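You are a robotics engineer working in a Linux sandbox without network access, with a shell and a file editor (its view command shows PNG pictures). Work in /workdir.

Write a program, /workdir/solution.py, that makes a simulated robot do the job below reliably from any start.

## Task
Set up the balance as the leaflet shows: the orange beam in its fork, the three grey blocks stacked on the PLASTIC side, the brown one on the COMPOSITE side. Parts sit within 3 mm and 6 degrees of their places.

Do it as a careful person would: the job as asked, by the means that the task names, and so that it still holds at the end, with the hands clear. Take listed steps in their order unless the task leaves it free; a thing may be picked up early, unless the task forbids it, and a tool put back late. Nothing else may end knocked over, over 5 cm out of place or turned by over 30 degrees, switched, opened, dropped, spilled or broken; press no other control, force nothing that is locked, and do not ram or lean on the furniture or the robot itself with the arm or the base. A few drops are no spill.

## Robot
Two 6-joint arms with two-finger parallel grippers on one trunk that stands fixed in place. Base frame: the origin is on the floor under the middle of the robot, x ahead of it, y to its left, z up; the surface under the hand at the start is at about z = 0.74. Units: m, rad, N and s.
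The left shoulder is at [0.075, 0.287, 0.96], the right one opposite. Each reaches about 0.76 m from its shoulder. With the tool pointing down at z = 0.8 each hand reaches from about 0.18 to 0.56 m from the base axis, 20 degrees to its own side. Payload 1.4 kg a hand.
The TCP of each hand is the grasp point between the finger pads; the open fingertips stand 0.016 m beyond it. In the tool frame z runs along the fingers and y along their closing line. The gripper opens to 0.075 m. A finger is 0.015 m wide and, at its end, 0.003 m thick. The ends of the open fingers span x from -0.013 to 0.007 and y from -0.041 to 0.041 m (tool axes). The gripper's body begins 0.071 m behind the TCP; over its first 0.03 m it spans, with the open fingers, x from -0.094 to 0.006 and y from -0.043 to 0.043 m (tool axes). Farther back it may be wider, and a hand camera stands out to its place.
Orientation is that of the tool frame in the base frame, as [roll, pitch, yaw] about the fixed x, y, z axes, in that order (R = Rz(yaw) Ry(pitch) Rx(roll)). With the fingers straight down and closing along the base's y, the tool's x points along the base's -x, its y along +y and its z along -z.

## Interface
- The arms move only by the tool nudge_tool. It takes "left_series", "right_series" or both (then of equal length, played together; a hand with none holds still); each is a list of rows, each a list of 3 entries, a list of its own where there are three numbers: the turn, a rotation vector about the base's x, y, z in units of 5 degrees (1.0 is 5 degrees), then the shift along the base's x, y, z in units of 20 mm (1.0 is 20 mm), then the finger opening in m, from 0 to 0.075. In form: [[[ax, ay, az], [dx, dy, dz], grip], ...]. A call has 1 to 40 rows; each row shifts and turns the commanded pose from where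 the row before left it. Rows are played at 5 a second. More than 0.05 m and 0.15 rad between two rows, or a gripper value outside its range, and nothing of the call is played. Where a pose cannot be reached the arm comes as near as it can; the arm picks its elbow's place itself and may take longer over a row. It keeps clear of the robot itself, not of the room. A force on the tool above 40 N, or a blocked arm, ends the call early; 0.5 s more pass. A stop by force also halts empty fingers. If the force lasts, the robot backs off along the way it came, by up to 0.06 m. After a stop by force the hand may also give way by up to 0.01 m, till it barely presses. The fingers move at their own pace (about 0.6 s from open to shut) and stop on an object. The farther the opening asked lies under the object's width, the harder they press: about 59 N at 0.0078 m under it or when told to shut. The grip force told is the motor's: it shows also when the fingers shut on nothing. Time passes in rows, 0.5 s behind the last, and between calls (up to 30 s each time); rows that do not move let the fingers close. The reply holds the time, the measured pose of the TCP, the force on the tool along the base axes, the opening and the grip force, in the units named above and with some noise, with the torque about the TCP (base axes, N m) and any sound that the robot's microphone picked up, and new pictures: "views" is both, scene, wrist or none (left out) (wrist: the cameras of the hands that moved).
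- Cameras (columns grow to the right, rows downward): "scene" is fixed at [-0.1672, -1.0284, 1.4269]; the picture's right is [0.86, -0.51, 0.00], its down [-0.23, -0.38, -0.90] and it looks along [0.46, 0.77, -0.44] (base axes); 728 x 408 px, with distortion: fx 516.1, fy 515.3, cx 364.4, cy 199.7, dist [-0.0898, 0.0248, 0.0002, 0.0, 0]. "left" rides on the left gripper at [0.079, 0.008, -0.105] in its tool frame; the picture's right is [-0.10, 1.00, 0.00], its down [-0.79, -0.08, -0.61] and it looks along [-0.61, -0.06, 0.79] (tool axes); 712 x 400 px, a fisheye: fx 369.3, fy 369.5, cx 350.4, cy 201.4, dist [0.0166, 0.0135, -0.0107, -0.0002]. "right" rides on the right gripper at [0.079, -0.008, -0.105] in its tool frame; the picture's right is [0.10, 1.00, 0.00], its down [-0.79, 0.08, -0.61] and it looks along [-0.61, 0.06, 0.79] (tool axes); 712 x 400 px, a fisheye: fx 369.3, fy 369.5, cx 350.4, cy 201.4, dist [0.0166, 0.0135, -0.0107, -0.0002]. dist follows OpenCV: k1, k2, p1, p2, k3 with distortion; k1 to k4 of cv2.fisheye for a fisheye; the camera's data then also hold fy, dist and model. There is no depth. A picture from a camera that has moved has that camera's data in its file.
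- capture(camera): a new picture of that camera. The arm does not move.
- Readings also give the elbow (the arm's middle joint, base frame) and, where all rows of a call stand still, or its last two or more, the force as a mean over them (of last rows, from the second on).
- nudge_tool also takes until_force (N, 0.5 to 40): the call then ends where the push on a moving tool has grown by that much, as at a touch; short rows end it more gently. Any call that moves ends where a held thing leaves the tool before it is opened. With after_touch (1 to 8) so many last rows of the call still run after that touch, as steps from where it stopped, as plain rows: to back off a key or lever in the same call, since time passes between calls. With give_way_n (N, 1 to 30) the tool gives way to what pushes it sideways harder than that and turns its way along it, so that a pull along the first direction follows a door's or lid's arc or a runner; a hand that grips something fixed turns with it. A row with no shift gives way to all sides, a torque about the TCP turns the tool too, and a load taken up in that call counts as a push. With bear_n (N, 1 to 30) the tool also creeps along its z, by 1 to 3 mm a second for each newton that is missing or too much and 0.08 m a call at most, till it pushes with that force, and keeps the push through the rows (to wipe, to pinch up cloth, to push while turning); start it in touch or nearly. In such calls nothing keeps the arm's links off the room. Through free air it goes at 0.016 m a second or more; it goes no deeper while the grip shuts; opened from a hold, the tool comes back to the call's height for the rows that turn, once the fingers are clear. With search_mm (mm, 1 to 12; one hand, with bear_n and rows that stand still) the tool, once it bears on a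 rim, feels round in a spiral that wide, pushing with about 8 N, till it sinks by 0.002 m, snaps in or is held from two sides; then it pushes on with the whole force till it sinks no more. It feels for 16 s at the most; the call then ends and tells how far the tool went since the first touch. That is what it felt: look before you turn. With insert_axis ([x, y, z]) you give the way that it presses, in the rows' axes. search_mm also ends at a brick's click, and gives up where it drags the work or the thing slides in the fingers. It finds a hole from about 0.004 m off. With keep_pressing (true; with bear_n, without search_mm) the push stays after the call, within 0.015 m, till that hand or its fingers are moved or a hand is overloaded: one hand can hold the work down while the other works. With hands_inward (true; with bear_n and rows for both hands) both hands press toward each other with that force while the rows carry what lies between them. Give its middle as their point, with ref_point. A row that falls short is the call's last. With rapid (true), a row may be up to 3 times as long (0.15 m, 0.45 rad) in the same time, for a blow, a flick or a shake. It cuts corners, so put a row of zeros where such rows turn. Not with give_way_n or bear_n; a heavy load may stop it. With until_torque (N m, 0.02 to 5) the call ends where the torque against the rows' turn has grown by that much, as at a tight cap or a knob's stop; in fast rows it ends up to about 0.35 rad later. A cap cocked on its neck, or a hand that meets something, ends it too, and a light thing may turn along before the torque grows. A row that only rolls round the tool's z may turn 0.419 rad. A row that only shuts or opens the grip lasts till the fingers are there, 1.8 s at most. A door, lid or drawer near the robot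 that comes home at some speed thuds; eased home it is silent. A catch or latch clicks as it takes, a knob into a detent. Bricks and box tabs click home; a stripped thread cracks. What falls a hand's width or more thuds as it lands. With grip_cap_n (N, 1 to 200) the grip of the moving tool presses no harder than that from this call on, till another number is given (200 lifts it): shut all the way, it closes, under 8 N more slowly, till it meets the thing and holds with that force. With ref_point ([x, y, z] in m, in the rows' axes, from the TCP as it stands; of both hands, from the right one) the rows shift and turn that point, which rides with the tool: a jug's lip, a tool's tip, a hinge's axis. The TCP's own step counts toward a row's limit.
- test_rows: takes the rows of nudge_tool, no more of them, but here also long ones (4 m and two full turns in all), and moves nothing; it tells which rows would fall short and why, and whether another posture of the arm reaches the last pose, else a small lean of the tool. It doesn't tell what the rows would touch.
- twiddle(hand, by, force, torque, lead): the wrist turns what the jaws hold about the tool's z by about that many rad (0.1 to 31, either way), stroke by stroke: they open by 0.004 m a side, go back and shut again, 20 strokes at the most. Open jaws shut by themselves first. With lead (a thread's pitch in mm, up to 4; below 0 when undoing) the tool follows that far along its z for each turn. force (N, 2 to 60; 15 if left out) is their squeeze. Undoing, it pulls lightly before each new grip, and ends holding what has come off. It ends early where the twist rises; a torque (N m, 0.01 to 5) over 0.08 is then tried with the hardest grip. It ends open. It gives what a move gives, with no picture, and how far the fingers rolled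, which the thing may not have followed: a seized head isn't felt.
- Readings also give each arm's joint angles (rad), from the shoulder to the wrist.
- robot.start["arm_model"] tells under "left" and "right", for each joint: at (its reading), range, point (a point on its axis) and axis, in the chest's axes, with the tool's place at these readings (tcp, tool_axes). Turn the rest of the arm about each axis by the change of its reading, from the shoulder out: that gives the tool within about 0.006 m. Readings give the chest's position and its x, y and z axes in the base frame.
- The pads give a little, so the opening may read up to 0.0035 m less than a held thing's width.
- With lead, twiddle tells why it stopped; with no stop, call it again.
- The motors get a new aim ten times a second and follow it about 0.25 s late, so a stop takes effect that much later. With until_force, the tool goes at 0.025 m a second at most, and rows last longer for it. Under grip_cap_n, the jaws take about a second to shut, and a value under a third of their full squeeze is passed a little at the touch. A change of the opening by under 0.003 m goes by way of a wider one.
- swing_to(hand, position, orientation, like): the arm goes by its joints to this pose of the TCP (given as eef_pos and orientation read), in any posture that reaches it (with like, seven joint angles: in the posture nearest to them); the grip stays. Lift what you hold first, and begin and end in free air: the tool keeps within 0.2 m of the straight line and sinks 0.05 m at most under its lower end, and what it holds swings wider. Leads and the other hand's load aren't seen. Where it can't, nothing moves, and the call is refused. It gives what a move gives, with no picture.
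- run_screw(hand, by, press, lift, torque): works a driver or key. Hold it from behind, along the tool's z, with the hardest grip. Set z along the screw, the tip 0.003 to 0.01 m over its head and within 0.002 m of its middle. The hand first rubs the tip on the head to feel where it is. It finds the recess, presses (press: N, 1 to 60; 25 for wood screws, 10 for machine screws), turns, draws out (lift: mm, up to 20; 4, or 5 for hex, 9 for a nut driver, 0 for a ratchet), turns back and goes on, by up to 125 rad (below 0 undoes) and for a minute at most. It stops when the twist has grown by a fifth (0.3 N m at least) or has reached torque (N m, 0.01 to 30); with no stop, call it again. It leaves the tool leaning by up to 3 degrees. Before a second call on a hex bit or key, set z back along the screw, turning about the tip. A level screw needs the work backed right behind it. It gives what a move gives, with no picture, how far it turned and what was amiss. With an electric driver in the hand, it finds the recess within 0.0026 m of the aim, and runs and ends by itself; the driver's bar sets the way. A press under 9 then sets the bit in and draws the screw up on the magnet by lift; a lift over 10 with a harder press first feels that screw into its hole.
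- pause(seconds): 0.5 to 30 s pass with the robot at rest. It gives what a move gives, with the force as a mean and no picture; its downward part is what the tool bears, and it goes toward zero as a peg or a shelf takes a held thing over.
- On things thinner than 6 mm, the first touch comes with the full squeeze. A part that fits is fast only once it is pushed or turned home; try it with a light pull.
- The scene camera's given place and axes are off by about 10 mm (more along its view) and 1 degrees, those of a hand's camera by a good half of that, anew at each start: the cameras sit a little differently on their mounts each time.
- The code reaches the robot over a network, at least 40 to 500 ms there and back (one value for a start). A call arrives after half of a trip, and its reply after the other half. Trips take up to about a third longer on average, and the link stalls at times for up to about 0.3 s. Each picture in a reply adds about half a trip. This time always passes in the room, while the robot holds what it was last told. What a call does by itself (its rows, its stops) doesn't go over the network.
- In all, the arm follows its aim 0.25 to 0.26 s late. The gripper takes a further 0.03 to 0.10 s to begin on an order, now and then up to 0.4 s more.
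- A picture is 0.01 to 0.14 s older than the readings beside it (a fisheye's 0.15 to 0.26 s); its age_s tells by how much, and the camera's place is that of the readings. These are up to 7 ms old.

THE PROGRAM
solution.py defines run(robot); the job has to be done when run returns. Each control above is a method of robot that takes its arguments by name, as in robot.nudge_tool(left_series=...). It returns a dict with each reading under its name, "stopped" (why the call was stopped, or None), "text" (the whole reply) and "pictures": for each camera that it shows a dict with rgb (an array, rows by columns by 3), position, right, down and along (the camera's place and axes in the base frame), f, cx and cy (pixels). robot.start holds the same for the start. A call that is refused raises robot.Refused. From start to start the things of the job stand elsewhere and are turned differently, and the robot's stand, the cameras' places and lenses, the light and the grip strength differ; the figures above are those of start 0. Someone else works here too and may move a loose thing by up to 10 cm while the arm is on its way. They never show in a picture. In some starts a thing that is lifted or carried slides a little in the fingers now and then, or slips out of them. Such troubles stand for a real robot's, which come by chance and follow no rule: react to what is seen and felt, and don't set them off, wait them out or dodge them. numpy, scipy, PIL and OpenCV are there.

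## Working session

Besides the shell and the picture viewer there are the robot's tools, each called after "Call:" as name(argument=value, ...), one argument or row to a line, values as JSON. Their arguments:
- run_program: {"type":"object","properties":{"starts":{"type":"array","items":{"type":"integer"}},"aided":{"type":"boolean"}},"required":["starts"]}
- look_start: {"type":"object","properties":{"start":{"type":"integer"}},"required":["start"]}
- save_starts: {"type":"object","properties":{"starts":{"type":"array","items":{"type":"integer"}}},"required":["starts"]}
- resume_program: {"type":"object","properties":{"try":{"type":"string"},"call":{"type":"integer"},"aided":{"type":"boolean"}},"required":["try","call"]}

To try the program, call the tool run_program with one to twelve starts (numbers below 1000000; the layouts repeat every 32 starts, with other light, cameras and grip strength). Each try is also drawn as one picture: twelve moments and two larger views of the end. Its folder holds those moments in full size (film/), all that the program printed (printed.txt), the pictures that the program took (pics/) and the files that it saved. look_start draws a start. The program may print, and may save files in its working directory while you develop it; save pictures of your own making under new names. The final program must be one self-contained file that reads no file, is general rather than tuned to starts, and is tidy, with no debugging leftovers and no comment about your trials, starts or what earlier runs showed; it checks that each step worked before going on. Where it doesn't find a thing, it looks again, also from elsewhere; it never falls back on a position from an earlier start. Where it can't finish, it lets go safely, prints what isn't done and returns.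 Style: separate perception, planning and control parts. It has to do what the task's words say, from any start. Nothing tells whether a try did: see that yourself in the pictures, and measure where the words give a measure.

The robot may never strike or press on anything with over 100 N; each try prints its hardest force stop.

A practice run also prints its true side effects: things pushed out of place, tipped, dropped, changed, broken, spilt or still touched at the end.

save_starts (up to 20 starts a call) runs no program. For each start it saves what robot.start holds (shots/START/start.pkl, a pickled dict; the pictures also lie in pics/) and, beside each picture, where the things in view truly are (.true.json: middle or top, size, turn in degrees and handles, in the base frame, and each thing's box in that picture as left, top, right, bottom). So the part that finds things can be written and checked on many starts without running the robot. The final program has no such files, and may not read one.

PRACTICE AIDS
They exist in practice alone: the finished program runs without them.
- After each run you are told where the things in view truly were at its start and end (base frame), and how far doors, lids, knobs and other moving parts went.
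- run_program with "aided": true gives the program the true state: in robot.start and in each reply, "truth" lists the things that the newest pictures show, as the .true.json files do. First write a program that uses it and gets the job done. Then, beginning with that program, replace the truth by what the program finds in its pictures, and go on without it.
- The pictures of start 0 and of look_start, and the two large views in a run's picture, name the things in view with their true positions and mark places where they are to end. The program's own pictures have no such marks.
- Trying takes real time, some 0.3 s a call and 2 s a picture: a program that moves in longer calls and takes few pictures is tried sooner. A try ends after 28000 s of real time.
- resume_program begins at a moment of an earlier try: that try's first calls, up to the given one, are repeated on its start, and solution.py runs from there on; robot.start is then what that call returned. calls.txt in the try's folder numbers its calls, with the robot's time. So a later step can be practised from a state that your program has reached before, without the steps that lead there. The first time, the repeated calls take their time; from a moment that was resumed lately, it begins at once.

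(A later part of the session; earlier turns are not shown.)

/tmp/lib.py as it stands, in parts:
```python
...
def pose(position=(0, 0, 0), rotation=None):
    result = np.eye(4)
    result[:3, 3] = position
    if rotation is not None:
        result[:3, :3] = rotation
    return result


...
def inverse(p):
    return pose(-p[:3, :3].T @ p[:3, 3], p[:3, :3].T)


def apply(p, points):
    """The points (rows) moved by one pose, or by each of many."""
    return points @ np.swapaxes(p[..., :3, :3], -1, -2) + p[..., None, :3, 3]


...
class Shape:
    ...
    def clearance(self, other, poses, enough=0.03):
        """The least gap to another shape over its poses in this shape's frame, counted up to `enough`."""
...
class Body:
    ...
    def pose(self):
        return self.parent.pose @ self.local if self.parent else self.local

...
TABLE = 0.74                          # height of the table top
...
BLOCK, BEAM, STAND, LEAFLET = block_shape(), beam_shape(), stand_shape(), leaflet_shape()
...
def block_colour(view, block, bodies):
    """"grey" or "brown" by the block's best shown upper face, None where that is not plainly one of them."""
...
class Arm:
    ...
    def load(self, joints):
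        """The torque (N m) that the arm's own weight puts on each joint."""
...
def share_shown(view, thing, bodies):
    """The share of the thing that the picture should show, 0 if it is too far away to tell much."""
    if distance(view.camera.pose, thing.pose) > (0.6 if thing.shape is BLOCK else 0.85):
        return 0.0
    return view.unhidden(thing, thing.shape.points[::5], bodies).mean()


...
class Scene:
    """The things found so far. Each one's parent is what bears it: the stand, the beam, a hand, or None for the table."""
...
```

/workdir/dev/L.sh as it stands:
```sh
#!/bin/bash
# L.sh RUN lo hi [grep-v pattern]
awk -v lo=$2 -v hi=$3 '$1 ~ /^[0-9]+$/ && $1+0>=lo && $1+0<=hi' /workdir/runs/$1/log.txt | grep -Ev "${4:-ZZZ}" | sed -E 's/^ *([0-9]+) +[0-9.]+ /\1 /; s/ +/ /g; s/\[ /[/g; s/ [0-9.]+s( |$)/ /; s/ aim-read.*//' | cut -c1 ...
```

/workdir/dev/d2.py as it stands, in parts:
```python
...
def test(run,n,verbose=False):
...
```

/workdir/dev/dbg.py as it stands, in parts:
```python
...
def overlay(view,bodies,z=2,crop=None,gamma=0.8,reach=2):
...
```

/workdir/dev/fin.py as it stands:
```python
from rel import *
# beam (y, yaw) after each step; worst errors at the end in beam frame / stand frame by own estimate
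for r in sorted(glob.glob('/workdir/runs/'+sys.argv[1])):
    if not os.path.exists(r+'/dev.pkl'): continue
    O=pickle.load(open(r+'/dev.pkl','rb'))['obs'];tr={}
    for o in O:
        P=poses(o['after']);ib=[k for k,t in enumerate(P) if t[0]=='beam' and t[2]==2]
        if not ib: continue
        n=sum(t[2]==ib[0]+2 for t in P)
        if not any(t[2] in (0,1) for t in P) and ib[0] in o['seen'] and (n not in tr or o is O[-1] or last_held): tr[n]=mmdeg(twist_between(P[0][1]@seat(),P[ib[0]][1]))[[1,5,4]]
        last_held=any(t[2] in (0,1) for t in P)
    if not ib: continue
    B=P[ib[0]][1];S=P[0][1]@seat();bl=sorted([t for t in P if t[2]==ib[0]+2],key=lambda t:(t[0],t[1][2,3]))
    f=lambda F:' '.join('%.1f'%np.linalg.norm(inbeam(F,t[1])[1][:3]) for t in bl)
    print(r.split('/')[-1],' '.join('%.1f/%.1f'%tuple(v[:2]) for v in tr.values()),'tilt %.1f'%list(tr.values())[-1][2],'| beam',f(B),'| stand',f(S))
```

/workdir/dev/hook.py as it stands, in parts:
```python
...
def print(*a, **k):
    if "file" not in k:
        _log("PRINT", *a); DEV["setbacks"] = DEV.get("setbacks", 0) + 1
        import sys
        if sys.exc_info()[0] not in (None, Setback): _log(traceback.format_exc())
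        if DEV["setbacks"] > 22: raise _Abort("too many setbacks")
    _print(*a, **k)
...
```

```bash
cd /workdir/dev && export OMP_NUM_THREADS=1 && cat > d3.py <<'EOF'
from d2 import *
import rp
def admit(self, thing, match, view, hand):
    bodies = self.present + [hand.tool, thing]
    nm = block_colour(view, thing, bodies) if thing.shape is BLOCK else thing.name
    gaps = {other.name+str(k): round(1e3*other.shape.clearance(thing.shape, inverse(other.pose) @ thing.pose),1) for k,other in enumerate(self.things)}
    height = apply(thing.pose, thing.shape.corners)[:, 2].min() - TABLE
    if match>0.8: print('%.2f'%match,nm,thing.pose[:3,3]*1e3,'tilt %.0f'%np.degrees(np.arccos(thing.pose[2,2])),'h %.1f'%(height*1e3),gaps,'%.2f'%share_shown(view,thing,bodies))
    return old(self,thing,match,view,hand)
old=Scene._admit;Scene._admit=admit
r,n=sys.argv[1].split(':');R,sc,h=test(r,int(n))
im=np.ascontiguousarray(overlay(R.view,sc.present+[h.tool],1.6,gamma=0.7));cv2.imwrite('/tmp/a.png',im[...,::-1])
print([(t['name'],t['centre'],t.get('tilt')) for t in R.by[int(n)]['truth']])
EOF
python d3.py 019_start23:157; python fin.py '019*'
```

```text
1.00 grey [549.37 219.68 743.45] tilt 12 h -15.9 {'stand0': np.float64(-9.4), 'beam1': np.float64(9.4), 'grey2': np.float64(30.0), 'grey3': np.float64(30.0), 'leaflet4': np.float64(30.0), 'brown5': np.float64(30.0), 'grey6': np.float64(30.0)} 0.86
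0.93 grey [542.01 222.36 753.42] tilt 14 h -7.4 {'stand0': np.float64(1.2), 'beam1': np.float64(6.3), 'grey2': np.float64(30.0), 'grey3': np.float64(30.0), 'leaflet4': np.float64(30.0), 'brown5': np.float64(30.0), 'grey6': np.float64(30.0)} 1.00
0.89 grey [548.94 217.94 744.38] tilt 25 h -25.2 {'stand0': np.float64(-7.9), 'beam1': np.float64(3.9), 'grey2': np.float64(30.0), 'grey3': np.float64(30.0), 'leaflet4': np.float64(30.0), 'brown5': np.float64(30.0), 'grey6': np.float64(30.0)} 0.92
0.86 grey [547.66 221.02 745.98] tilt 14 h -15.2 {'stand0': np.float64(-6.5), 'beam1': np.float64(5.0), 'grey2': np.float64(30.0), 'grey3': np.float64(30.0), 'leaflet4': np.float64(30.0), 'brown5': np.float64(30.0), 'grey6': np.float64(30.0)} 0.86
0.85 grey [533.76 220.62 770.66] tilt 37 h 2.3 {'stand0': np.float64(4.8), 'beam1': np.float64(10.1), 'grey2': np.float64(30.0), 'grey3': np.float64(30.0), 'leaflet4': np.float64(30.0), 'brown5': np.float64(30.0), 'grey6': np.float64(17.3)} 1.00
0.84 grey [535.95 228.3  773.42] tilt 15 h 12.5 {'stand0': np.float64(11.9), 'beam1': np.float64(7.2), 'grey2': np.float64(30.0), 'grey3': np.float64(30.0), 'leaflet4': np.float64(30.0), 'brown5': np.float64(30.0), 'grey6': np.float64(23.4)} 1.00
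0.86 grey [535.68 224.91 762.31] tilt 20 h -3.2 {'stand0': np.float64(12.6), 'beam1': np.float64(8.4), 'grey2': np.float64(30.0), 'grey3': np.float64(30.0), 'leaflet4': np.float64(30.0), 'brown5': np.float64(30.0), 'grey6': np.float64(24.9)} 1.00
0.84 grey [531.46 222.84 777.3 ] tilt 8 h 22.1 {'stand0': np.float64(9.8), 'beam1': np.float64(12.7), 'grey2': np.float64(30.0), 'grey3': np.float64(30.0), 'leaflet4': np.float64(30.0), 'brown5': np.float64(30.0), 'grey6': np.float64(26.8)} 1.00
0.83 None [606.1  273.49 780.71] tilt 68 h 3.0 {'stand0': np.float64(-3.6), 'beam1': np.float64(-10.0), 'grey2': np.float64(30.0), 'grey3': np.float64(30.0), 'leaflet4': np.float64(30.0), 'brown5': np.float64(30.0), 'grey6': np.float64(1.1)} 0.76
0.83 grey [531.5  222.83 777.22] tilt 8 h 22.0 {'stand0': np.float64(9.7), 'beam1': np.float64(12.7), 'grey2': np.float64(30.0), 'grey3': np.float64(30.0), 'leaflet4': np.float64(30.0), 'brown5': np.float64(30.0), 'grey6': np.float64(26.8)} 1.00
0.82 grey [531.45 222.87 777.31] tilt 8 h 21.9 {'stand0': np.float64(9.5), 'beam1': np.float64(12.7), 'grey2': np.float64(30.0), 'grey3': np.float64(30.0), 'leaflet4': np.float64(30.0), 'brown5': np.float64(30.0), 'grey6': np.float64(26.8)} 1.00
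019_start23 157 ['grey'] 8s missing ['grey'] (1.00 e15 grey sh0.86) (0.93 e3 grey sh1.00)
[('orange beam', [0.628, 0.142, 0.808], 4), ('plastic block', [0.493, 0.033, 0.75], 0), ('plastic block', [0.485, -0.341, 0.75], 0), ('plastic block', [0.531, 0.239, 0.756], 7), ('composite block', [0.628, 0.019, 0.772], 4), ('balance stand', [0.627, 0.14, 0.796], 0)]
019_start0 -2.0/-0.6 1.9/-0.4 1.5/-0.2 1.2/-0.3 1.5/-0.3 tilt 0.2 | beam 1.5 0.4 | stand 9.4 9.8
019_start13 -1.5/0.8 -1.5/0.0 -1.2/-0.4 -0.8/-0.4 -1.2/-0.4 tilt 0.0 | beam 1.4 0.7 1.0 1.3 | stand 3.3 0.4 1.3 1.0
019_start14 0.0/0.3 0.0/0.2 -0.1/0.2 -0.1/0.2 -0.1/0.3 tilt 0.2 | beam 0.5 1.2 1.4 0.8 | stand 1.1 1.8 1.4 0.8
019_start20 2.3/1.2 0.8/0.2 5.1/-1.8 1.1/0.1 0.8/-0.0 tilt 0.1 | beam 1.0 2.0 1.6 1.4 | stand 0.9 1.3 0.8 1.2
019_start23 0.5/-0.2 1.1/0.1 1.2/-0.4 1.1/-0.4 1.2/-0.4 tilt 0.2 | beam 0.9 1.0 0.2 0.8 | stand 0.7 1.2 2.0 1.4
019_start5 -0.8/0.7 -1.1/0.3 -1.1/0.2 -1.3/0.3 -0.8/0.5 tilt 0.7 | beam 0.7 0.3 2.2 1.0 | stand 2.0 2.2 3.4 2.6
```

```bash
cd /workdir/dev && export OMP_NUM_THREADS=1 && python fin.py '01[5678]*'; ls ../runs/018_start4; cat ../runs/018_start4/printed.txt; cat ../start0/pics/000_scene.json | head -30; ls ../start0/pics
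```

```text
016_start0 -0.7/-0.1 tilt 0.2 | beam  | stand 
016_start1 -1.5/-1.4 tilt 0.3 | beam  | stand 
016_start10 0.2/-0.0 -1.8/-0.2 -1.4/0.1 -1.8/-0.1 -1.5/0.0 tilt 1.4 | beam 2.6 21.4 | stand 9.1 19.1
016_start13 0.0/-0.0 tilt 0.2 | beam  | stand 
016_start24 0.2/0.2 -1.2/0.4 tilt 3.9 | beam 4.3 | stand 11.6
016_start3 0.1/0.0 tilt 0.2 | beam  | stand 
016_start5 -0.8/-0.0 tilt 0.1 | beam  | stand 
017_start0 -0.1/0.0 -0.4/-0.0 -0.4/-0.5 -0.5/-0.5 -0.1/-0.4 tilt 1.2 | beam 0.9 0.8 1.0 1.1 | stand 3.0 2.9 3.0 2.9
017_start1 2.6/-0.3 1.1/0.2 0.8/0.5 1.1/0.4 1.4/-0.1 tilt 0.9 | beam 1.3 2.2 1.9 1.3 | stand 2.2 3.1 3.1 2.9
017_start10 0.2/-0.0 0.2/0.0 -0.4/-0.6 -0.5/-0.4 0.2/-0.5 tilt 0.9 | beam 1.1 1.0 1.1 0.5 | stand 2.4 2.7 2.9 2.2
017_start13 0.2/-0.1 -0.0/0.0 0.0/-0.3 0.0/-0.3 0.2/-0.1 tilt 1.0 | beam 1.4 0.6 1.8 1.7 | stand 2.4 2.9 3.8 3.3
017_start2 0.9/-0.1 1.1/-0.0 1.1/-1.0 2.0/-1.1 1.1/-0.5 tilt 0.7 | beam 1.3 0.5 0.9 1.1 | stand 2.1 3.2 3.0 2.6
017_start24 -0.4/0.2 -0.7/-0.2 -0.6/0.0 -0.7/0.0 -0.4/-0.0 tilt -0.4 | beam 0.5 0.6 1.6 2.1 | stand 1.5 0.8 1.5 2.5
017_start3 0.8/-0.1 0.6/0.0 1.4/0.2 0.7/-0.2 0.9/0.6 tilt 0.0 | beam 2.2 1.2 2.8 0.3 | stand 0.8 1.6 3.1 0.1
017_start5 -0.2/0.1 -0.3/-0.0 -0.4/-0.2 -0.7/-0.2 0.1/0.2 tilt 1.9 | beam 1.0 1.0 2.0 1.4 | stand 4.5 4.7 4.5 4.3
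018_start12 -0.6/-0.2 -0.4/0.2 -0.4/-0.8 -0.5/-0.8 -0.1/-0.2 tilt 0.7 | beam 1.4 0.6 1.7 1.3 | stand 2.6 1.8 2.1 1.8
018_start18 -0.6/0.3 -1.2/0.4 -1.5/-0.5 -1.3/-0.4 -1.6/-0.4 tilt 0.5 | beam 1.1 1.1 1.8 0.8 | stand 3.3 2.3 2.6 2.0
018_start20 0.6/-2.0 tilt -0.2 | beam  | stand 
018_start23 2.1/-0.3 tilt 0.4 | beam  | stand 
018_start4 -0.3/0.2 -0.3/0.1 -0.4/-0.2 -0.4/-0.3 0.2/-0.0 tilt 0.1 | beam 0.7 1.0 0.9 0.8 | stand 0.9 1.0 0.7 1.0
018_start7 0.1/-0.1 0.4/-0.2 0.4/-0.3 -0.4/-0.0 0.3/-0.3 tilt -0.1 | beam 1.1 1.2 1.4 0.2 | stand 1.6 0.6 2.1 0.9
018_start8 -0.3/0.1 -0.8/0.1 -0.8/-1.0 -0.8/-0.5 -0.3/-0.7 tilt -0.0 | beam 1.6 0.9 1.3 0.3 | stand 3.5 0.4 0.7 1.5
018_start9 -0.4/-0.2 -0.7/0.5 -0.7/0.2 -0.7/0.2 -0.9/0.3 tilt 0.1 | beam 0.5 0.6 2.3 1.0 | stand 1.0 2.0 3.7 2.6
calls.txt
dev.pkl
film
film.png
log.txt
pics
printed.txt
solution.py
Setback: the left arm was stopped (stopped in row 10 (left hand): the held thing left the tool; the commanded pose is now the measured one).
Setback: the right arm was stopped (stopped in row 8 (right hand): the held thing left the tool; the commanded pose is now the measured one).
calls 252 time 535.5 placed 5
{"position": [-0.1672, -1.0284, 1.4269], "right": [0.8603, -0.5098, 0.0], "down": [-0.2261, -0.3814, -0.8963], "along": [0.457, 0.7711, -0.4434], "f": 516.1, "cx": 364.4, "cy": 199.7, "fy": 515.3, "dist": [-0.0898, 0.0248, 0.0002, 0.0, 0], "model": "radial", "age_s": 0.041}000_left.json
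000_left.png
000_right.json
000_right.png
000_scene.json
000_scene.png
```

View /workdir/start0/pics/000_scene.png

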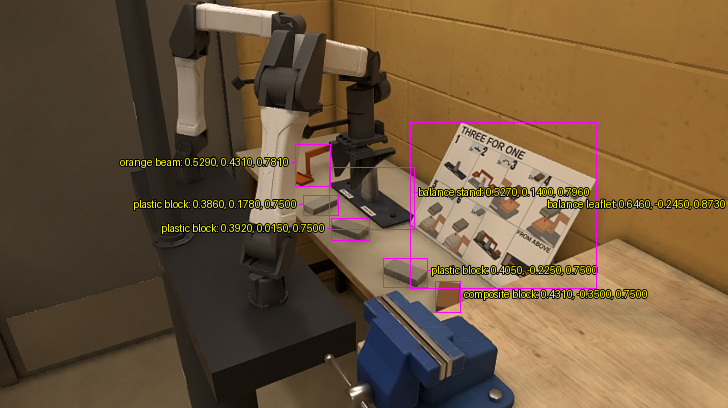

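View /workdir/runs/019_start13/film.png

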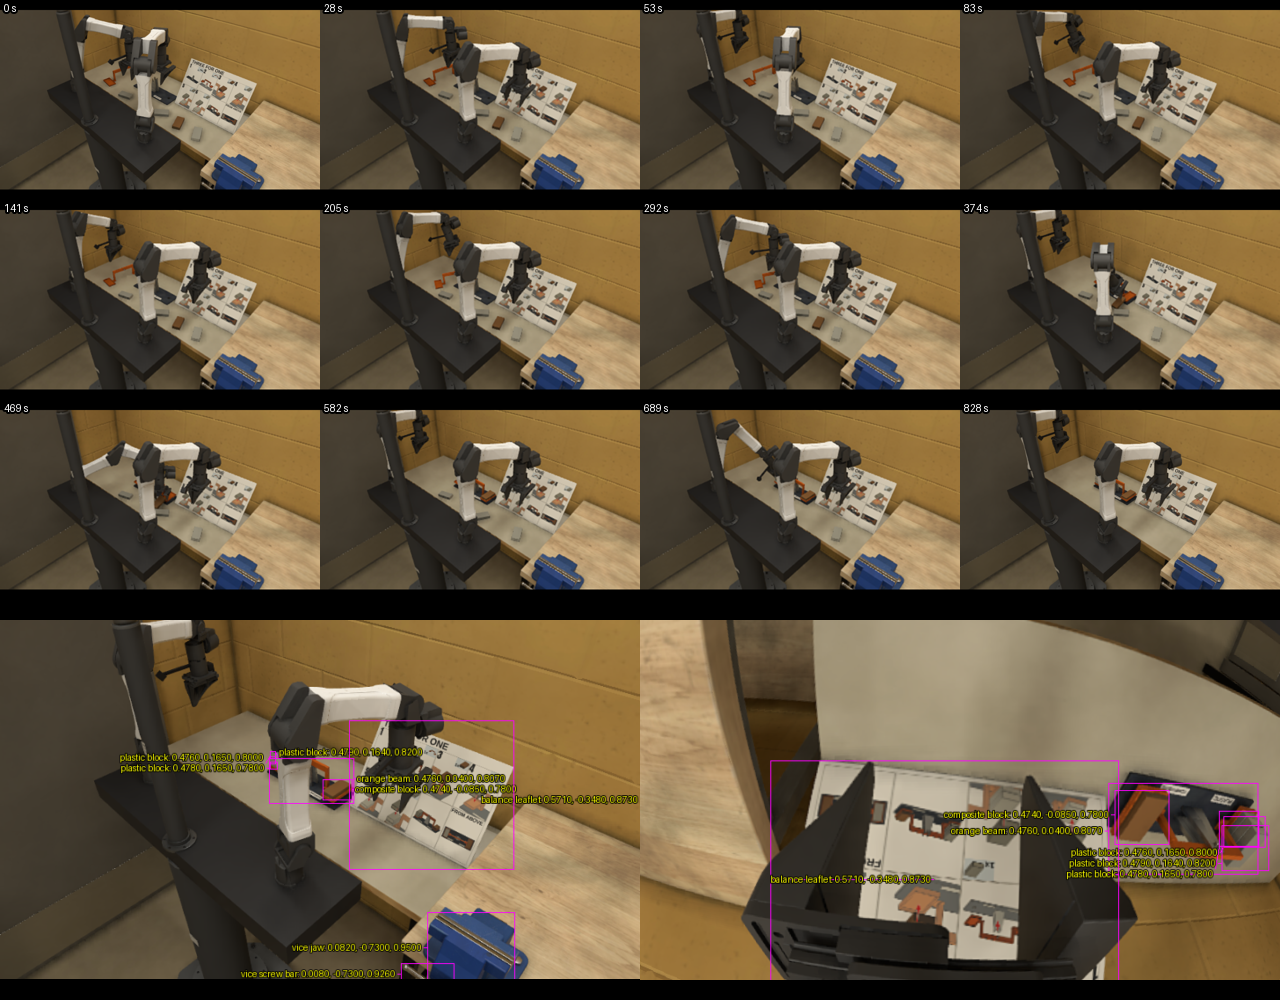

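```bash
cd /workdir && cat dev/rel.py dev/rp.py dev/tr.py; cat shots/0/pics/*scene*.true.json 2>/dev/null | head -c 1500; ls shots/0 shots/0/pics
```

```text
from dbg import *
globals().update(load('i'))
np.set_printoptions(precision=1,suppress=True,linewidth=200)
def poses(st):
    tools=[h['tool'] for h in st['hands']];T=st['things']
    def P(k): 
        if k<2: return tools[k]
        n,l,p,_=T[k-2]; return l if p is None else P(p)@l
    return [(T[k][0],P(k+2),T[k][2]) for k in range(len(T))]
def inbeam(B,M):
    L=inverse(B)@M; end=np.sign(L[0,3]); lev=max(0,round((L[2,3]*1e3+68-2)/20-.5))
    R=L[:3,:3]@turn((0,0,-np.round(yaw_of(L)/(np.pi/2))*np.pi/2))
    return lev,np.r_[(L[:3,3]-tray_place(end,lev)[:3,3])*1e3*(end,1,1),np.degrees(turn_vector(R))*(1,end,1)]
if __name__=='__main__':
  rows={}
  for r in sorted(glob.glob('/workdir/runs/'+sys.argv[1])):
    d=pickle.load(open(r+'/dev.pkl','rb'));O=d['obs']
    for a,b in zip(O,O[1:]):
        A,Bq=poses(a['after']),poses(b['after'])
        if len(A)!=len(Bq): continue
        ib=[k for k,t in enumerate(A) if t[0]=='beam']
        for k,(x,y) in enumerate(zip(A,Bq)):
            if ib and x[2] in (0,1) and y[2]==ib[0]+2:
                l,m=inbeam(A[ib[0]][1],x[1]);l2,m2=inbeam(Bq[ib[0]][1],y[1])
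                S=A[0][1]@seat()
                rows.setdefault((x[0],l),[]).append(f"{r[-7:]:8s}{a['n']:4d} {a['side'][0]} held {m} after {m2[[0,1,5]]} d {(m2-m)[:2]} beam {mmdeg(twist_between(S,A[ib[0]][1]))[[1,4,5]]} {mmdeg(twist_between(S,Bq[ib[0]][1]))[[1,4,5]]}")
  for k in rows:
    if len(sys.argv)<3 or str(k[1]) in sys.argv[2]: print(k,'(outward, far, up)');print('\n'.join(rows[k]).replace('[ ','[').replace('  ',' '))
"""replay helpers: R=Run('012_start2'); sc,hand,H=R.state(n,'after')"""
from dbg import *
globals().update(load())
from PIL import Image
class FakeRobot:
    Refused=ValueError
    def __init__(s,st): s.start=st
    def capture(s,camera): return dict(pictures={camera:s.pic})
class Run:
    def __init__(s,name):
        s.dir=sorted(glob.glob(f'/workdir/runs/{name}'))[-1];d=pickle.load(open(s.dir+'/dev.pkl','rb'));s.__dict__.update(d);s.by={o['n']:o for o in s.obs}
        ns=[int(l.split()[0]) for l in open(s.dir+'/calls.txt') if 'capture' in l];fs=sorted((f for f in glob.glob(s.dir+'/pics/*.png') if '/000_' not in f),key=lambda f:int(f.split('/')[-1].split('_')[0]));s.files=dict(zip(ns,fs))
    def state(s,n,when='after'):
        o=s.by[n];S=o[when];rb=FakeRobot(s.start);job=Job(rb);H=job.hands;sc=job.scene
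        rb.pic=dict(o['pic'],rgb=np.array(Image.open(s.files[n]).convert('RGB')))
        for h,d in zip(H,S['hands']):
            h.tool.local=d['tool'];h.width=d['width'];h.tool.shape=hand_shape(round(d['width']*1e3));h.camera.local=d['cam'];h.reading=d['reading'];h.aim=d['aim'];h.grip=d['grip']
            c=h.calibration;c.errors,c.covariance,c.remainder,c.begun=d['cal'][:4]
        sc.things=[Body(SHAPES[nm],loc,name=nm) for nm,loc,_,_ in S['things']];al=[h.tool for h in H]+sc.things
        for t,(_,_,p,lost) in zip(sc.things,S['things']): t.parent=None if p is None else al[p];t.lost=lost
        if S['ground']: sc.ground=Ground(S['ground'][0]);sc.ground.box=S['ground'][1].copy()
        h=H[o['side']=='right'];s.job=job;s.view=View(rb.pic,h.camera);return sc,h
    def show(s,n,when='after',z=1.5,redo=False,plain=False,gamma=0.7):
        sc,h=s.state(n,'before' if redo else when)
        if redo: sc.observe(h)
        im=np.ascontiguousarray(overlay(s.view,[] if plain else sc.present+[h.tool],z,gamma=gamma));cv2.putText(im,str(n),(5,20),0,0.7,(255,255,0),2);return im
def sheet(ims,cols=2,out='/tmp/a.png'):
    ims=ims+[ims[0]*0]*(-len(ims)%cols);cv2.imwrite(out,np.vstack([np.hstack(ims[i:i+cols]) for i in range(0,len(ims),cols)])[...,::-1])
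if __name__=='__main__':
    R=Run(sys.argv[1]);o=sys.argv[3] if len(sys.argv)>3 else ''
    ns=eval(sys.argv[2]);sheet([R.show(n,'before' if 'b' in o else 'after',z=2.5 if len(ns)==1 else 1.3 if len(ns)<7 else 0.9,redo='r' in o,plain='p' in o) for n in ns],1 if len(ns)==1 else 2 if len(ns)<7 else 3)
import pickle,sys
d=pickle.load(open(f'/workdir/runs/{sys.argv[1]}/dev.pkl','rb'))
lo,hi=int(sys.argv[2]),int(sys.argv[3])
for o in d['obs']:
    if lo<=o['n']<=hi and o['truth']:
        print(o['n'],' | '.join(f"{t['name'][:14]} {[round(1e3*x) for x in t.get('centre',t.get('top',[]))]} {t.get('yaw')} {t.get('tilt')}" for t in o['truth'] if any(k in t['name'] for k in (sys.argv[4:] or ['']))))
{"time_s": 0.0, "things": [{"name": "orange beam", "centre": [0.529, 0.431, 0.781], "size": [0.303, 0.098, 0.083], "yaw": -164.0, "tilt": 0, "foot_top_z": [0.74, 0.823], "box": [295, 144, 330, 186]}, {"name": "plastic block", "centre": [0.392, 0.015, 0.75], "size": [0.045, 0.09, 0.02], "yaw": 25.0, "tilt": 0, "foot_top_z": [0.74, 0.76], "box": [331, 218, 369, 240]}, {"name": "plastic block", "centre": [0.405, -0.225, 0.75], "size": [0.045, 0.09, 0.02], "yaw": -157.0, "tilt": 0, "foot_top_z": [0.74, 0.76], "box": [383, 258, 427, 287]}, {"name": "plastic block", "centre": [0.386, 0.178, 0.75], "size": [0.045, 0.09, 0.02], "yaw": -74.0, "tilt": 0, "foot_top_z": [0.74, 0.76], "box": [303, 195, 338, 215]}, {"name": "composite block", "centre": [0.431, -0.35, 0.75], "size": [0.045, 0.09, 0.02], "yaw": 138.0, "tilt": 0, "foot_top_z": [0.74, 0.76], "box": [435, 281, 460, 312]}, {"name": "balance leaflet", "centre": [0.646, -0.245, 0.873], "size": [0.42, 0.193, 0.265], "yaw": -90.0, "tilt": 0, "foot_top_z": [0.74, 1.005], "box": [410, 122, 596, 288]}, {"name": "balance stand", "centre": [0.527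, 0.14, 0.796], "size": [0.32, 0.11, 0.112], "yaw": -90.0, "tilt": 0, "foot_top_z": [0.74, 0.852], "box": [329, 167, 414, 229]}]}shots/0:
pics
start.pkl

shots/0/pics:
000_left.json
000_left.png
000_left.true.json
000_right.json
000_right.png
000_right.true.json
000_scene.json
000_scene.png
000_scene.true.json
```

```bash
cd /workdir/dev && export OMP_NUM_THREADS=1 && cat > tru.py <<'EOF'
import pickle,glob,sys,numpy as np
for r in sorted(glob.glob('/workdir/runs/'+sys.argv[1])):
    try: O=pickle.load(open(r+'/dev.pkl','rb'))['obs']
    except Exception: continue
    S=next((t for o in O for t in (o['truth'] or []) if 'stand' in t['name']),None)
    if not S: continue
    s=np.array(S['centre']);last={}
    for o in O:
        for t in o['truth'] or []:
            c=np.array(t.get('centre',(0,0,0)))
            if 'beam' in t['name']: last['beam']=(c-(s[0],s[1],.807))*1e3,t['yaw'],t['tilt']
            if 'composite' in t['name']: last['br']=(c-(s[0],s[1]-.125,.78))*1e3,t['yaw'],t['tilt']
            if 'plastic' in t['name']:
                k=int(round((c[2]-.78)/.02-(.2 if o is not O[-1] else 0)));d=(c-(s[0],s[1]+.125,.78+.02*k))*1e3
                if np.abs(d).max()<12 and 0<=k<3: last[f'g{k}']=d,t['yaw'],t['tilt']
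    print(r.split('/')[-1],' '.join(f"{k}({','.join('%d'%round(x) for x in v[0])})" for k,v in sorted(last.items())),'yaw',last['beam'][1]%180,'max %.1f'%max(np.linalg.norm(v[0]) for v in last.values()))
EOF
python tru.py '01[789]*'; python rel.py '01[89]*' 0 | cut -c1-150
```

```text
017_start0 beam(0,0,0) br(-1,0,-2) g0(1,1,2) g1(0,0,2) g2(1,-1,2) yaw 89.0 max 2.4
017_start1 beam(1,0,0) br(1,1,-2) g0(1,0,2) g1(1,0,2) g2(2,-2,2) yaw 90.0 max 3.5
017_start10 beam(0,0,0) br(-1,0,-2) g0(1,2,2) g1(0,1,2) g2(1,0,2) yaw 90.0 max 3.0
017_start13 beam(0,0,0) br(0,0,-2) g0(0,1,2) g1(1,1,2) g2(0,1,2) yaw 90.0 max 2.4
017_start2 beam(1,0,0) br(0,1,-2) g0(2,1,2) g1(2,0,2) g2(2,-1,2) yaw 90.0 max 3.0
017_start24 beam(0,-1,0) br(0,-1,1) g0(0,0,-1) g1(0,0,-1) g2(0,-2,-1) yaw 90.0 max 2.2
017_start3 beam(1,-1,0) br(1,-1,1) g0(-1,-1,-1) g1(-2,-1,-1) g2(0,0,-1) yaw 90.0 max 2.4
017_start5 beam(0,0,0) br(0,0,-2) g0(-1,2,2) g1(0,0,2) g2(0,0,2) yaw 90.0 max 3.0
018_start12 beam(0,0,0) br(-1,1,-2) g0(0,1,2) g1(-1,0,2) g2(-1,0,2) yaw 90.0 max 2.4
018_start18 beam(-1,0,0) br(-3,0,-1) g0(0,0,1) g1(-1,-1,1) g2(0,-1,1) yaw 90.0 max 3.2
018_start20 beam(-2,0,0) br(-132,-190,-18) yaw 89.0 max 232.1
018_start23 beam(2,0,0) br(-71,-86,-8) yaw 90.0 max 111.8
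018_start4 beam(0,0,0) br(-1,0,1) g0(-1,0,-1) g1(0,-1,-1) g2(1,0,-1) yaw 90.0 max 1.4
018_start7 beam(1,0,0) br(-1,0,0) g0(1,0,0) g1(0,0,-1) g2(1,0,-1) yaw 90.0 max 1.4
018_start8 beam(0,0,0) br(-2,1,0) g0(1,0,0) g1(1,-1,0) g2(2,0,0) yaw 89.0 max 2.2
018_start9 beam(0,0,0) br(1,0,0) g0(-1,0,0) g1(-2,0,0) g2(-1,0,0) yaw 90.0 max 2.0
019_start0 beam(2,2,1) br(1,4,-8) g0(4,4,9) g1(2,1,8) g2(1,1,-10) yaw 90.0 max 10.6
019_start13 beam(-1,0,0) br(-3,0,0) g0(1,0,0) g1(-1,0,0) g2(2,-1,0) yaw 90.0 max 3.0
019_start14 beam(0,0,0) br(0,-1,0) g0(-1,0,0) g1(0,1,0) g2(1,0,0) yaw 90.0 max 1.0
019_start20 beam(1,0,0) br(1,0,0) g0(1,1,0) g1(1,-1,0) g2(1,-1,0) yaw 90.0 max 1.4
019_start23 beam(1,0,0) br(0,0,0) g0(2,0,0) g1(1,-1,0) g2(1,0,0) yaw 90.0 max 2.0
019_start5 beam(-1,0,0) br(0,0,0) g0(-1,0,0) g1(-1,-2,0) g2(-1,0,0) yaw 90.0 max 2.2
('brown', 0) (outward, far, up)
start12  75 r held [0.1 -0.5 0.2 0.3 0.7 -0.2] after [-0.3 -0.9 -0.2] d [-0.4 -0.4] beam [-0.1 3.7 0.2] [-0.4 3.8 0.2]
start18  99 r held [-0.  0.1 0.2 -0.1 0.2 -0.4] after [-0.2 -0.3 -0.3] d [-0.2 -0.4] beam [-1.  3.8 0.4] [-1.2 3.8 0.4]
_start4  96 r held [-0.6 0.3 0.1 -0.1 0.4 -0. ] after [-0.5 -0.3 0.1] d [0.1 -0.6] beam [-0.6 3.6 -0.1] [-0.4 3.8 0.1]
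_start7  84 l held [-0.8 -0.  0.3 -0.  0.1 0. ] after [-0.7 -0.4 0. ] d [0.1 -0.3] beam [0.1 3.9 -0.1] [-0.1 3.8 -0.1]
_start8  83 r held [-0.7 -0.3 0.1 -0.2 -0.1 -0.3] after [-0.8 -0.2 -0. ] d [-0.1 0.1] beam [-0.6 3.9 -0. ] [-0.8 3.8 0.1]
_start9  89 r held [-0.2 0.1 0.7 -0.1 0.4 -0.7] after [-0.6 0.5 -0.2] d [-0.4 0.3] beam [-0.6 3.8 0.6] [-0.7 3.8 0.5]
_start0 417 r held [-0.2 -0.2 0.6 0.3 0.1 0.6] after [-0.2 -0.4 0.5] d [-0. -0.2] beam [2.1 3.8 -0.4] [1.9 3.8 -0.4]
start13 162 r held [-0.4 0.1 0.1 -0.  0.3 -0.3] after [-0.6 -0.2 -0.2] d [-0.2 -0.4] beam [-1.3 3.8 0. ] [-1.5 3.8 0. ]
start14 417 r held [0.2 -0.4 0.3 -0.1 0.3 -0.4] after [0.1 -0.7 -0.4] d [-0.1 -0.2] beam [0.1 3.8 0.2] [0. 3.8 0.2]
start20 230 r held [0.3 -0.6 0.7 -0.  0.1 -0.7] after [0.3 -0.7 -0.6] d [-0. -0.1] beam [1.1 3.9 0.2] [0.8 3.9 0.2]
start23 115 r held [0.2 -0.6 1.9 0.2 0.4 -0.4] after [0.3 -0.9 -0. ] d [0. -0.2] beam [0.8 3.7 0.3] [0.7 3.7 0.2]
_start5 240 r held [-0.5 0.4 -0.1 -0.1 0.2 -0.2] after [-0.6 0.3 -0.3] d [-0.1 -0.1] beam [-1.1 3.8 0.2] [-1.1 3.8 0.3]
('grey', 0) (outward, far, up)
start12 102 l held [0.3 -0.6 0.9 0. -0.5 0.7] after [-0. -0.4 0.1] d [-0.4 0.2] beam [-0.2 3.8 -0.7] [-0.4 3.8 -0.8]
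start18 126 l held [0.3 -0.4 0.4 -0.1 -0.2 0.5] after [0.4 -1.  0.6] d [0.2 -0.6] beam [-1.1 3.8 -0.5] [-1.5 3.8 -0.5]
_start4 149 l held [-0. -0.2 0.2 0.1 -0.3 -0.2] after [-0.3 -0.7 -0.4] d [-0.3 -0.5] beam [-0.6 3.8 -0.1] [-0.6 3.7 -0.3]
_start7 136 l held [0.6 -0.7 0.1 0. -0.4 -0. ] after [0.5 -0.3 0.1] d [-0.  0.4] beam [0.4 3.9 -0.2] [0.4 3.8 -0.3]
_start8 137 l held [0.2 -0.2 0.1 0.1 0.  0.7] after [-0.1 -0.5 0.4] d [-0.3 -0.3] beam [-0.5 3.9 -0.8] [-0.6 3.7 -0.9]
_start9 116 l held [0.3 -0.  0.1 0.1 -0.1 -0.4] after [0.2 0.1 -0.5] d [-0.  0.1] beam [-0.5 3.8 0.3] [-0.7 3.8 0.2]
_start0 452 l held [0.7 -0.8 0.6 0.7 -0.1 0. ] after [0.4 -0.7 -0.2] d [-0.3 0.1] beam [2. 3.9 0. ] [1.6 3.9 0.1]
_start0 465 l held [-15.2 -148.7  1.  -1.1  -3.7  31.8] after [-1. -1.9 0.9] d [14.2 146.9] beam [3.6 3.8 -0.9] [0.8 3.9 0.1]
start13 200 l held [0.2 -0.1 0.2 0.1 -0.2 0.2] after [0.5 0.2 0.7] d [0.3 0.3] beam [-1.1 3.8 -0.3] [-1.2 3.8 -0.4]
start14 443 l held [0.4 -0.4 0.  0.3 -0.1 -0.2] after [0. -0.4 -0.4] d [-0.4 -0. ] beam [0.1 3.9 0.2] [-0.1 3.8 0.2]
start20 262 l held [0.4 -0.7 0.2 0. -0.1 -0.2] after [0.3 0.3 -0.4] d [-0.2 1. ] beam [1.1 3.9 0.2] [0.9 3.8 0.1]
start23 236 l held [-0.1 -0.8 1.6 0.7 -0.3 0.1] after [-0.2 -0.5 0.2] d [-0.1 0.3] beam [1.3 3.9 -0.3] [1.2 3.8 -0.4]
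_start5 278 l held [0.  0.4 0.6 0.2 -0.1 -0.3] after [-0.1 0.3 -0.4] d [-0.1 -0.1] beam [-0.9 3.8 0.2] [-1.1 3.8 0.2]
```

```bash
cd /workdir && for r in 018_start18 019_start13 018_start8 018_start12 019_start5 018_start9; do echo == $r; n=$(grep put_on_stack runs/$r/log.txt | tail -1 | awk '{print $1}'); dev/L.sh $r $n $((n+60)) "move|route|review" | sed -E 's/ look ([lr]) \[[^]]*\].*\| beam/ \1 beam/; s/ inhand.*//' | head -14; done
```

```text
== 018_start18
195 l beam [0. -1.4 0.2 0.1 3.7 -0.6] load [0.2 0.7 25. -0.4 -0.3 -0.2]
195 align True [0.2 0.7 0. -0.4 -0.3 -0.2] 
195 put_on_stack left grey beam 
198 l beam [0. -1.4 0.3 -0. 3.8 -0.5] load [-0.5 -0.4 7.1 -0.4 -0.5 -0.2]
198 align True [-0.7 -0.4 0.1 -0.4 -0.5 -0.4] 
200 l beam [-0. -1.3 0.2 0. 3.8 -0.5] load [0.6 1.1 1.4 0.1 0. 0.2]
200 align True [0.5 1.1 -0.1 0.1 -0. -0. ] 
204 l beam [-0.2 -1.3 0.2 -0.1 -0.1 -0.5] load [0.7 -1. 0.3 -0.1 -0.9 0.3]
204 align True [0.5 -0.9 0.2 -0.1 -0.9 0.1] 
204 release left grey beam 
205 let_go 69.7 
207 l beam [-0.2 -1.4 0.3 0. 0.3 -0.5]
207 inspect grey
209 l beam [0. -1.6 0.4 0.2 0.5 -0.4]
== 019_start13
266 l beam [-0.2 -1.2 0.2 -0. 3.8 -0.4] load [-0.8 1.1 25.3 0.5 0.7 -0.5]
266 align True [-0.8 1.1 0.3 0.5 0.7 -0.5] 
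266 put_on_stack left grey beam 
268 l beam [-0.2 -1.2 0.3 -0.1 3.8 -0.3] load [0.1 0.1 7.7 0. 0.8 -0. ]
268 align True [-0.2 0.2 0.6 0. 0.8 -0.2] 
270 l beam [-0.1 -1.1 0.1 -0.1 3.8 -0.3] load [-0.2 -0.1 1.4 -0.2 0.1 -0. ]
270 align True [-0.4 -0. -0.1 -0.2 0.1 -0.2] 
273 l beam [-0.4 -1.2 0.2 -0.1 -0.2 -0.3] load [1.2 -0.7 0.7 0.1 -0.9 0.5]
273 align True [1. -0.6 0.2 -0.1 -0.9 0.3] 
273 release left grey beam 
274 let_go 69.8 
276 l beam [-0.4 -1.2 0.1 0. -0.1 -0.5]
276 inspect grey
279 l beam [-0.3 -1.2 0.3 0.1 0. -0.4]
== 018_start8
231 l beam [-0.2 -0.6 0.2 0.1 3.7 -0.9] load [-1.7 0.2 25.8 0.4 0.1 0.4]
231 align True [-1.7 0.2 0.8 0.4 0.1 0.4] 
231 put_on_stack left grey beam 
233 l beam [-0.2 -0.5 0.2 0. 3.8 -0.9] load [-1.4 -0.1 8.6 0.3 0.2 0.4]
233 align True [-0.6 -0.1 1.6 0.3 0.2 -0.1] 
237 l beam [-0.1 -0.4 0.1 -0.1 3.8 -0.9] load [-0.8 -0.3 1.3 0. 0.5 0.2]
237 align True [-0.1 -0.3 -0.2 0. 0.5 -0.2] 
241 l beam [-0.3 -0.5 0.2 -0.1 -0.1 -0.7] load [0.6 1.4 0.2 0.2 -0.5 0.2]
244 l beam [-0.3 -0.5 0.2 -0. 0. -0.7] load [-0.2 -0.1 -0.1 0.2 -0.4 0.1]
244 align True [0.3 0.1 -0. 0.2 -0.4 -0.3] 
244 release left grey beam 
245 let_go 69.8 
247 l beam [-0.4 -0.6 0.3 0.1 -0. -0.7]
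247 inspect grey
== 018_start12
178 l beam [-0.3 -0.4 0.2 0.1 3.8 -0.8] load [-1.6 0.5 25.1 -0.3 -0.1 -0.2]
178 align True [-1.6 0.5 0.1 -0.3 -0.1 -0.2] 
178 put_on_stack left grey beam 
180 l beam [-0.4 -0.3 0.3 -0.1 3.8 -0.7] load [-1.4 -0.3 8. -0.4 0.2 0.1]
180 align True [-0.8 -0.1 0.9 -0.4 0.1 -0.2] 
183 l beam [-0.3 -0.3 0.2 -0. 3.8 -0.7] load [-0.6 0.2 0.7 -0.4 0.4 0.3]
183 align True [-0. 0.4 -0.8 -0.3 0.4 -0.1] 
187 l beam [-0.4 -0.2 0.1 -0. 0.2 -0.3] load [0.7 0.7 0.6 -0.2 0.1 0.3]
191 l beam [-0.4 -0.3 0.2 -0. -0. -0.3] load [1.3 0.5 0.6 0.3 -0.3 0.5]
193 l beam [-0.4 -0.3 0.1 0. -0.3 -0.3] load [-0. 0.3 0.6 0.5 -0.1 0.5]
193 align True [0.1 0.4 -0.2 0.2 -0.1 0.4] 
193 release left grey beam 
194 let_go 70.0 
197 l beam [-0.4 -0.2 0.1 -0. 0.7 -0.3]
== 019_start5
337 r beam [0.2 -0.8 0.1 -0.1 3.9 0.3] load [-0.3 1.4 26.5 0.2 -0.2 0.3]
337 align True [-0.3 1.4 1.5 0.2 -0.2 0.3] 
337 put_on_stack right grey beam 
340 r beam [0.1 -0.9 0.2 -0.1 3.9 0.2] load [2.3 -0.5 6.8 0.1 0.3 -0.1]
343 r beam [0. -0.9 0.1 -0.1 3.9 0.3] load [2. -0.6 6.7 0.2 0.4 -0.3]
343 align True [1.2 -0.6 -0.3 0.2 0.4 -0.2] 
347 r beam [0. -0.9 0.2 -0.1 3.9 0.2] load [0.5 -0. 1.8 0.3 -0. -0.4]
347 align True [-0.2 -0. 0.3 0.3 0. -0.3] 
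350 r beam [-0.2 -0.7 0.1 -0.2 -0.4 0.3] load [1.2 -0. 0.7 0.6 -0.1 -0.2]
350 align True [0.6 -0. -0.2 0.2 -0.1 -0. ] 
350 release right grey beam 
351 let_go 69.5 
353 r beam [-0.2 -1. 0.3 0. 0.2 0.4]
353 inspect grey
== 018_start9
209 l beam [-0.3 -0.7 0.3 0.1 3.8 0.1] load [-0.8 0.3 26.5 0.6 -0.5 0.2]
209 align True [-0.8 0.3 1.5 0.6 -0.5 0.2] 
209 put_on_stack left grey beam 
212 l beam [-0.2 -0.4 0.2 -0.1 3.8 0.1] load [0.6 -0.2 6.1 -0. -0.5 0.4]
212 align True [0.3 -0.1 -0.9 -0. -0.5 0.4] 
214 l beam [-0.1 -0.5 0.1 -0.1 3.8 0.2] load [0.6 -0.4 2.7 0.3 0. -0. ]
214 align True [0.1 -0.3 1.2 0.3 0. 0.1] 
218 l beam [-0.5 -0.8 0.3 -0. 0.2 0.3] load [0.9 -0.1 -0.1 -0.4 -0.3 -0.2]
218 align True [0.2 0.2 0.4 -0.2 -0.3 -0.1] 
218 release left grey beam 
219 let_go 69.6 
221 l beam [-0.6 -0.9 0.4 0.1 -0.1 0.2]
221 inspect grey
223 l beam [-0.4 -0.9 0.6 0.2 0.1 0.3]
```

```bash
cd /workdir && for r in 018_start18 018_start8 018_start12 019_start13; do echo == $r; n=$(grep "put_in_tray.*grey" runs/$r/log.txt | tail -1 | awk '{print $1}'); dev/L.sh $r $n $((n+40)) "move|route|review|align" | sed -E 's/ look ([lr]) \[[^]]*\].*\| beam/ \1 beam/; s/ inhand.*//' | sed '/let_go/q'; done; diff <(sed -n '/def put_in_tray/,/def put_on_stack/p' runs/018_start8/solution.py) <(sed -n '/def put_in_tray/,/def put_on_stack/p' solution.py)
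```

```text
== 018_start18
118 l beam [0. -1.1 0.2 -0.1 3.8 0.5] load [1.6 -1.7 26.5 -0.5 0.7 0.5]
118 put_in_tray left grey beam 
120 l beam [0. -1.2 0.3 -0. 3.8 0.5] load [-1.7 -0.9 15.7 -4.2 4. 0. ]
124 l beam [-0.1 -1.1 0.2 -0. 3.8 -0.4] load [1.2 -0.6 8.5 -3.9 4.2 0.6]
126 l beam [0.1 -1.1 0. -0.1 3.8 -0.5] load [-0.4 0.3 0.4 0.2 0.1 0.5]
126 release left grey beam 
127 let_go 69.6 
== 018_start8
128 l beam [-0.1 -0.5 0.2 -0. 3.8 -0.6] load [-1.6 2. 24.1 0.9 0.6 0.4]
128 put_in_tray left grey beam 
131 l beam [-0.1 -0.5 0.2 -0. 3.8 -0.6] load [-0.7 -2.5 17.1 -4.3 4.3 -0.1]
135 l beam [-0.1 -0.6 0.3 0.1 3.9 -1.1] load [-0.1 0.7 4.8 -3.9 5.1 0.6]
137 l beam [-0.1 -0.5 0.1 -0. 3.9 -0.8] load [-0.2 0.2 0.1 -0. -0.1 0.7]
137 release left grey beam 
138 let_go 69.7 
== 018_start12
94 l beam [0. -0.3 0.2 -0. 3.8 0.3] load [-0.4 -2.1 27.3 -0.6 -0.5 -0.2]
94 put_in_tray left grey beam 
96 l beam [-0. -0.4 0.3 -0. 3.8 0.3] load [-0.7 -1.5 15.2 -3.8 4.1 0.2]
100 l beam [-0. -0.3 0.1 0. 3.9 -0.2] load [-0.1 1.1 6.8 -4. 4.5 0.5]
102 l beam [-0.1 -0.2 0. 0.1 3.8 -0.7] load [-0.6 0.3 0.9 0.5 -0. 0.7]
102 release left grey beam 
103 let_go 70.1 
== 019_start13
183 l beam [-0.1 -1.3 0.2 -0. 3.8 0.2] load [0.7 -0.2 25.7 -0.1 0.4 0. ]
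183 put_in_tray left grey beam 
185 l beam [-0.1 -1.3 0.2 -0.1 3.8 0.2] load [-0.2 -1.6 17.5 -4.2 4.2 0.2]
188 l beam [0. -1.2 0.1 -0. 3.8 -0.1] load [1.5 0.6 6.6 -3.8 4.7 0.6]
190 l beam [0.1 -1.1 0. -0.1 3.8 -0.1] load [-0.5 -0.3 0.1 0.5 -0.1 -0.4]
192 l beam [0.1 -1.1 0. -0.1 3.8 -0.1] load [-0.5 -0.3 0.1 0.4 -0.2 -0.1]
194 l beam [0.1 -1. 0.1 0.5 3.9 -0.5] load [0.4 -0.2 2.2 0. 0.2 0.5]
196 l beam [-0.1 -1. 0.1 -0. 3.8 -0.2] load [-0.8 0.4 0.7 0.1 -0.2 0.4]
198 l beam [-0. -1. 0. -0. 3.9 -0.1] load [-0.8 0.3 0.9 0.1 -0.1 0.2]
200 l beam [-0.1 -1.1 0.1 0. 3.8 -0.3] load [-0.1 0.2 0.2 0.2 -0.1 0.2]
200 release left grey beam 
201 let_go 69.8 
3,5c3,4
<         rim = TRAY_RIM - TRAY_FLOOR
<         if not self.align(hand, block, lambda: beam.pose @ tipped(place, 2.3, rim + 4), twist((1.3, 1.3, 2), (1.2, 1.2, 0.8)),
<                           [block, beam], 5):
---
>         over_rim = tipped(place, 2.3, TRAY_RIM - TRAY_FLOOR + 4)
>         if not self.align(hand, block, lambda: beam.pose @ over_rim, twist((1.3, 1.3, 2), (1.2, 1.2, 0.8)), [block, beam], 5):
7,9c6,9
<         hand.move(block, [beam.pose @ tipped(place, 2.3, 1.5)], 3 * MM)
<         hand.settle(block, beam.pose @ tipped(place, 2.3, 1.5), twist((2, 2, 1.5), 2), 1)
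<         hand.move(block, [beam.pose @ tipped(place, 0, 1.5)], 3 * MM)
---
>         dipped, home = beam.pose @ tipped(place, 2.3, 1.5), tipped(place, 0.2, 0.8)
>         hand.move(block, [dipped], 3 * MM)
>         hand.settle(block, dipped, twist((2, 2, 1.5), 2), 1)
>         hand.move(block, [beam.pose @ home, swung(beam, FULL_TILT) @ home], 3 * MM)
11,13c11,15
<         final = beam.parent.pose @ seat(FULL_TILT) @ raised(place, 0.5 * MM)
<         for leeway in (1.2, 1.2, 1.5, 2.5):
<             hand.move(block, [final], 3 * MM)
---
>         if not within(block, swung(beam, FULL_TILT) @ home, twist((1.2, 1.2, 1.6), 1.5)):
>             self.align(hand, block, lambda: swung(beam, FULL_TILT) @ home, twist((1.2, 1.2, 1.6), 1.5), [block, beam], 2)
>         goal = middle = swung(beam, FULL_TILT, centring=1) @ raised(place, 0.5 * MM)
>         for _ in range(6):
>             hand.move(block, [goal], 3 * MM)
15,17c17,24
<             if within(block, beam.pose @ place, twist((2.2, 2.2, 3), 2)) and within(block, final, twist((leeway, leeway, 3), 2)):
<                 return True
<         return False
---
>             if not within(block, beam.pose @ place, twist((2.5, 2.5, 3.2), 2.3)):
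>                 return False
>             askew = yaw_of(beam.local)
>             if abs(askew) < 0.4 * DEG and within(block, middle, twist((1.3, 1.3, 2.5), 2)):
>                 break
>             against_wall = beam.local[1, 3] - np.sign(askew * place[0, 3]) * TRAY_PLAY * MM  # to push the beam straight
>             goal = middle if abs(askew) < 0.4 * DEG else shifted(middle, against_wall * beam.parent.pose[:3, 1])
>         return True
```

```bash
cd /workdir && for d in runs/01[789]*; do awk -v r=$(basename $d) '/ align /{a=$0} /release.*beam stand/{w=1; h=a; n=$1; s=$4} w&&/\| beam/{sub(/.*align [A-Za-z]* /,"",h); sub(/\].*/,"]",h); b=$0; sub(/.*\| beam/,"",b); print r, n, substr(s,1,1), h, b; w=0}' $d/log.txt; done | sed -E 's/ +/ /g; s/\[ /[/g' | cut -c1-110
```

```text
017_start0 39 l [-0.2 0. -0.4 -0.1 -0. 0.1] [0.1 -0.1 -0.1 0. 0.1 0. ]
017_start1 39 l [-0.3 0.3 -1. 0.3 -0. 0.1] [1.3 2.6 -0.3 -0.1 0.1 -0.3]
017_start10 42 l [-0.4 -0. -0.6 -0.4 0. -0. ] [-0.3 0.2 0.2 -0.1 0. -0. ]
017_start13 39 l [-0.1 0.5 0.2 -0. 0.2 -0. ] [0.3 0.2 -0.1 0. 0.2 -0.1]
017_start2 40 l [-0.4 0.5 -0. 0.1 0. -0.1] [0.3 0.9 0.3 -0.1 0.3 -0.1]
017_start24 69 l [0.3 -0.1 -1.2 -0.7 -0.1 0.1] [0.3 -0.4 0.2 -0.1 -0. 0.2]
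017_start3 42 l [0.7 0.7 -1. -0.3 0.2 0. ] [0.7 0.8 -0.1 0. 0.2 -0.1]
017_start5 51 l [0.5 -0.2 0.2 -0.2 -0. 0.1] [0.4 -0.2 -0.1 -0. 0. 0.1]
018_start12 43 l [0.3 -0.3 -0.8 -0.6 0.3 -0.2] [0.5 -0.6 0.3 -0. 0. -0.2]
018_start18 71 l [0.1 -0.3 -0.4 -0.1 -0.3 0.1] [0.3 -0.6 0. -0. -0.1 0.3]
018_start20 42 l [-0.2 -0.3 -0.3 0. -0.2 0.1] [0.1 -0.9 0.2 0. 0.1 -0.2]
018_start23 41 l [-0. 0.1 0.4 -0. -0.3 0.1] [1.2 4.5 -0.2 -0.7 0. -1.3]
018_start23 78 r [0.5 -0.4 -0.1 0.1 0.5 0.1] [0.9 0.2 -0.1 -0. 0.4 0.1]
018_start4 64 l [0.6 -0.3 -1.5 0. -0.3 0.1] [-0.1 -0.3 -0.1 0.1 -0.4 0.2]
018_start7 38 l [0.2 0.3 -0.7 -0.3 0.4 -0. ] [0.6 0.1 0. 0. 0.3 -0.1]
018_start8 51 l [0.1 -0.2 -0.3 -0.4 -0.3 0.2] [0.2 -0.3 -0.3 0. 0. 0.1]
018_start9 40 l [0.2 -0.3 0.1 -0.1 0.1 -0.1] [0.4 -0.4 0.1 0.1 0.3 -0.2]
019_start0 64 l [-0.2 -0.2 -1.5 0.2 -0.3 -0.2] [-0. -0.2 0. 0.1 0.1 -0.2]
019_start0 321 l [-0.3 -0.2 0.1 0.1 -0.1 -0. ] [0.2 -0. 0.1 -0.1 -0. -0.2]
019_start13 86 l [-0.1 0.4 -0.9 -0.1 -0.1 0. ] [0.3 0. 0. 0. 0.1 -0.1]
019_start14 388 r [0.4 -0.1 -0.1 -0.1 -0.5 0.2] [-0.4 0. 0. 0. -0.1 0.3]
019_start20 40 l [0.1 0.1 1. 0.3 -0.3 -0.1] [-0.1 0.8 0.1 -0.1 0.9 -0.5]
019_start23 42 l [-0.8 0.5 0.6 -0. -0.1 0.1] [0.6 4.4 -0.3 -0.3 0.1 -1.1]
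019_start5 80 l [-0.1 -0.2 0.6 -0.2 0.1 0. ] [0.2 -0.3 -0. -0.1 0.2 -0.1]
```

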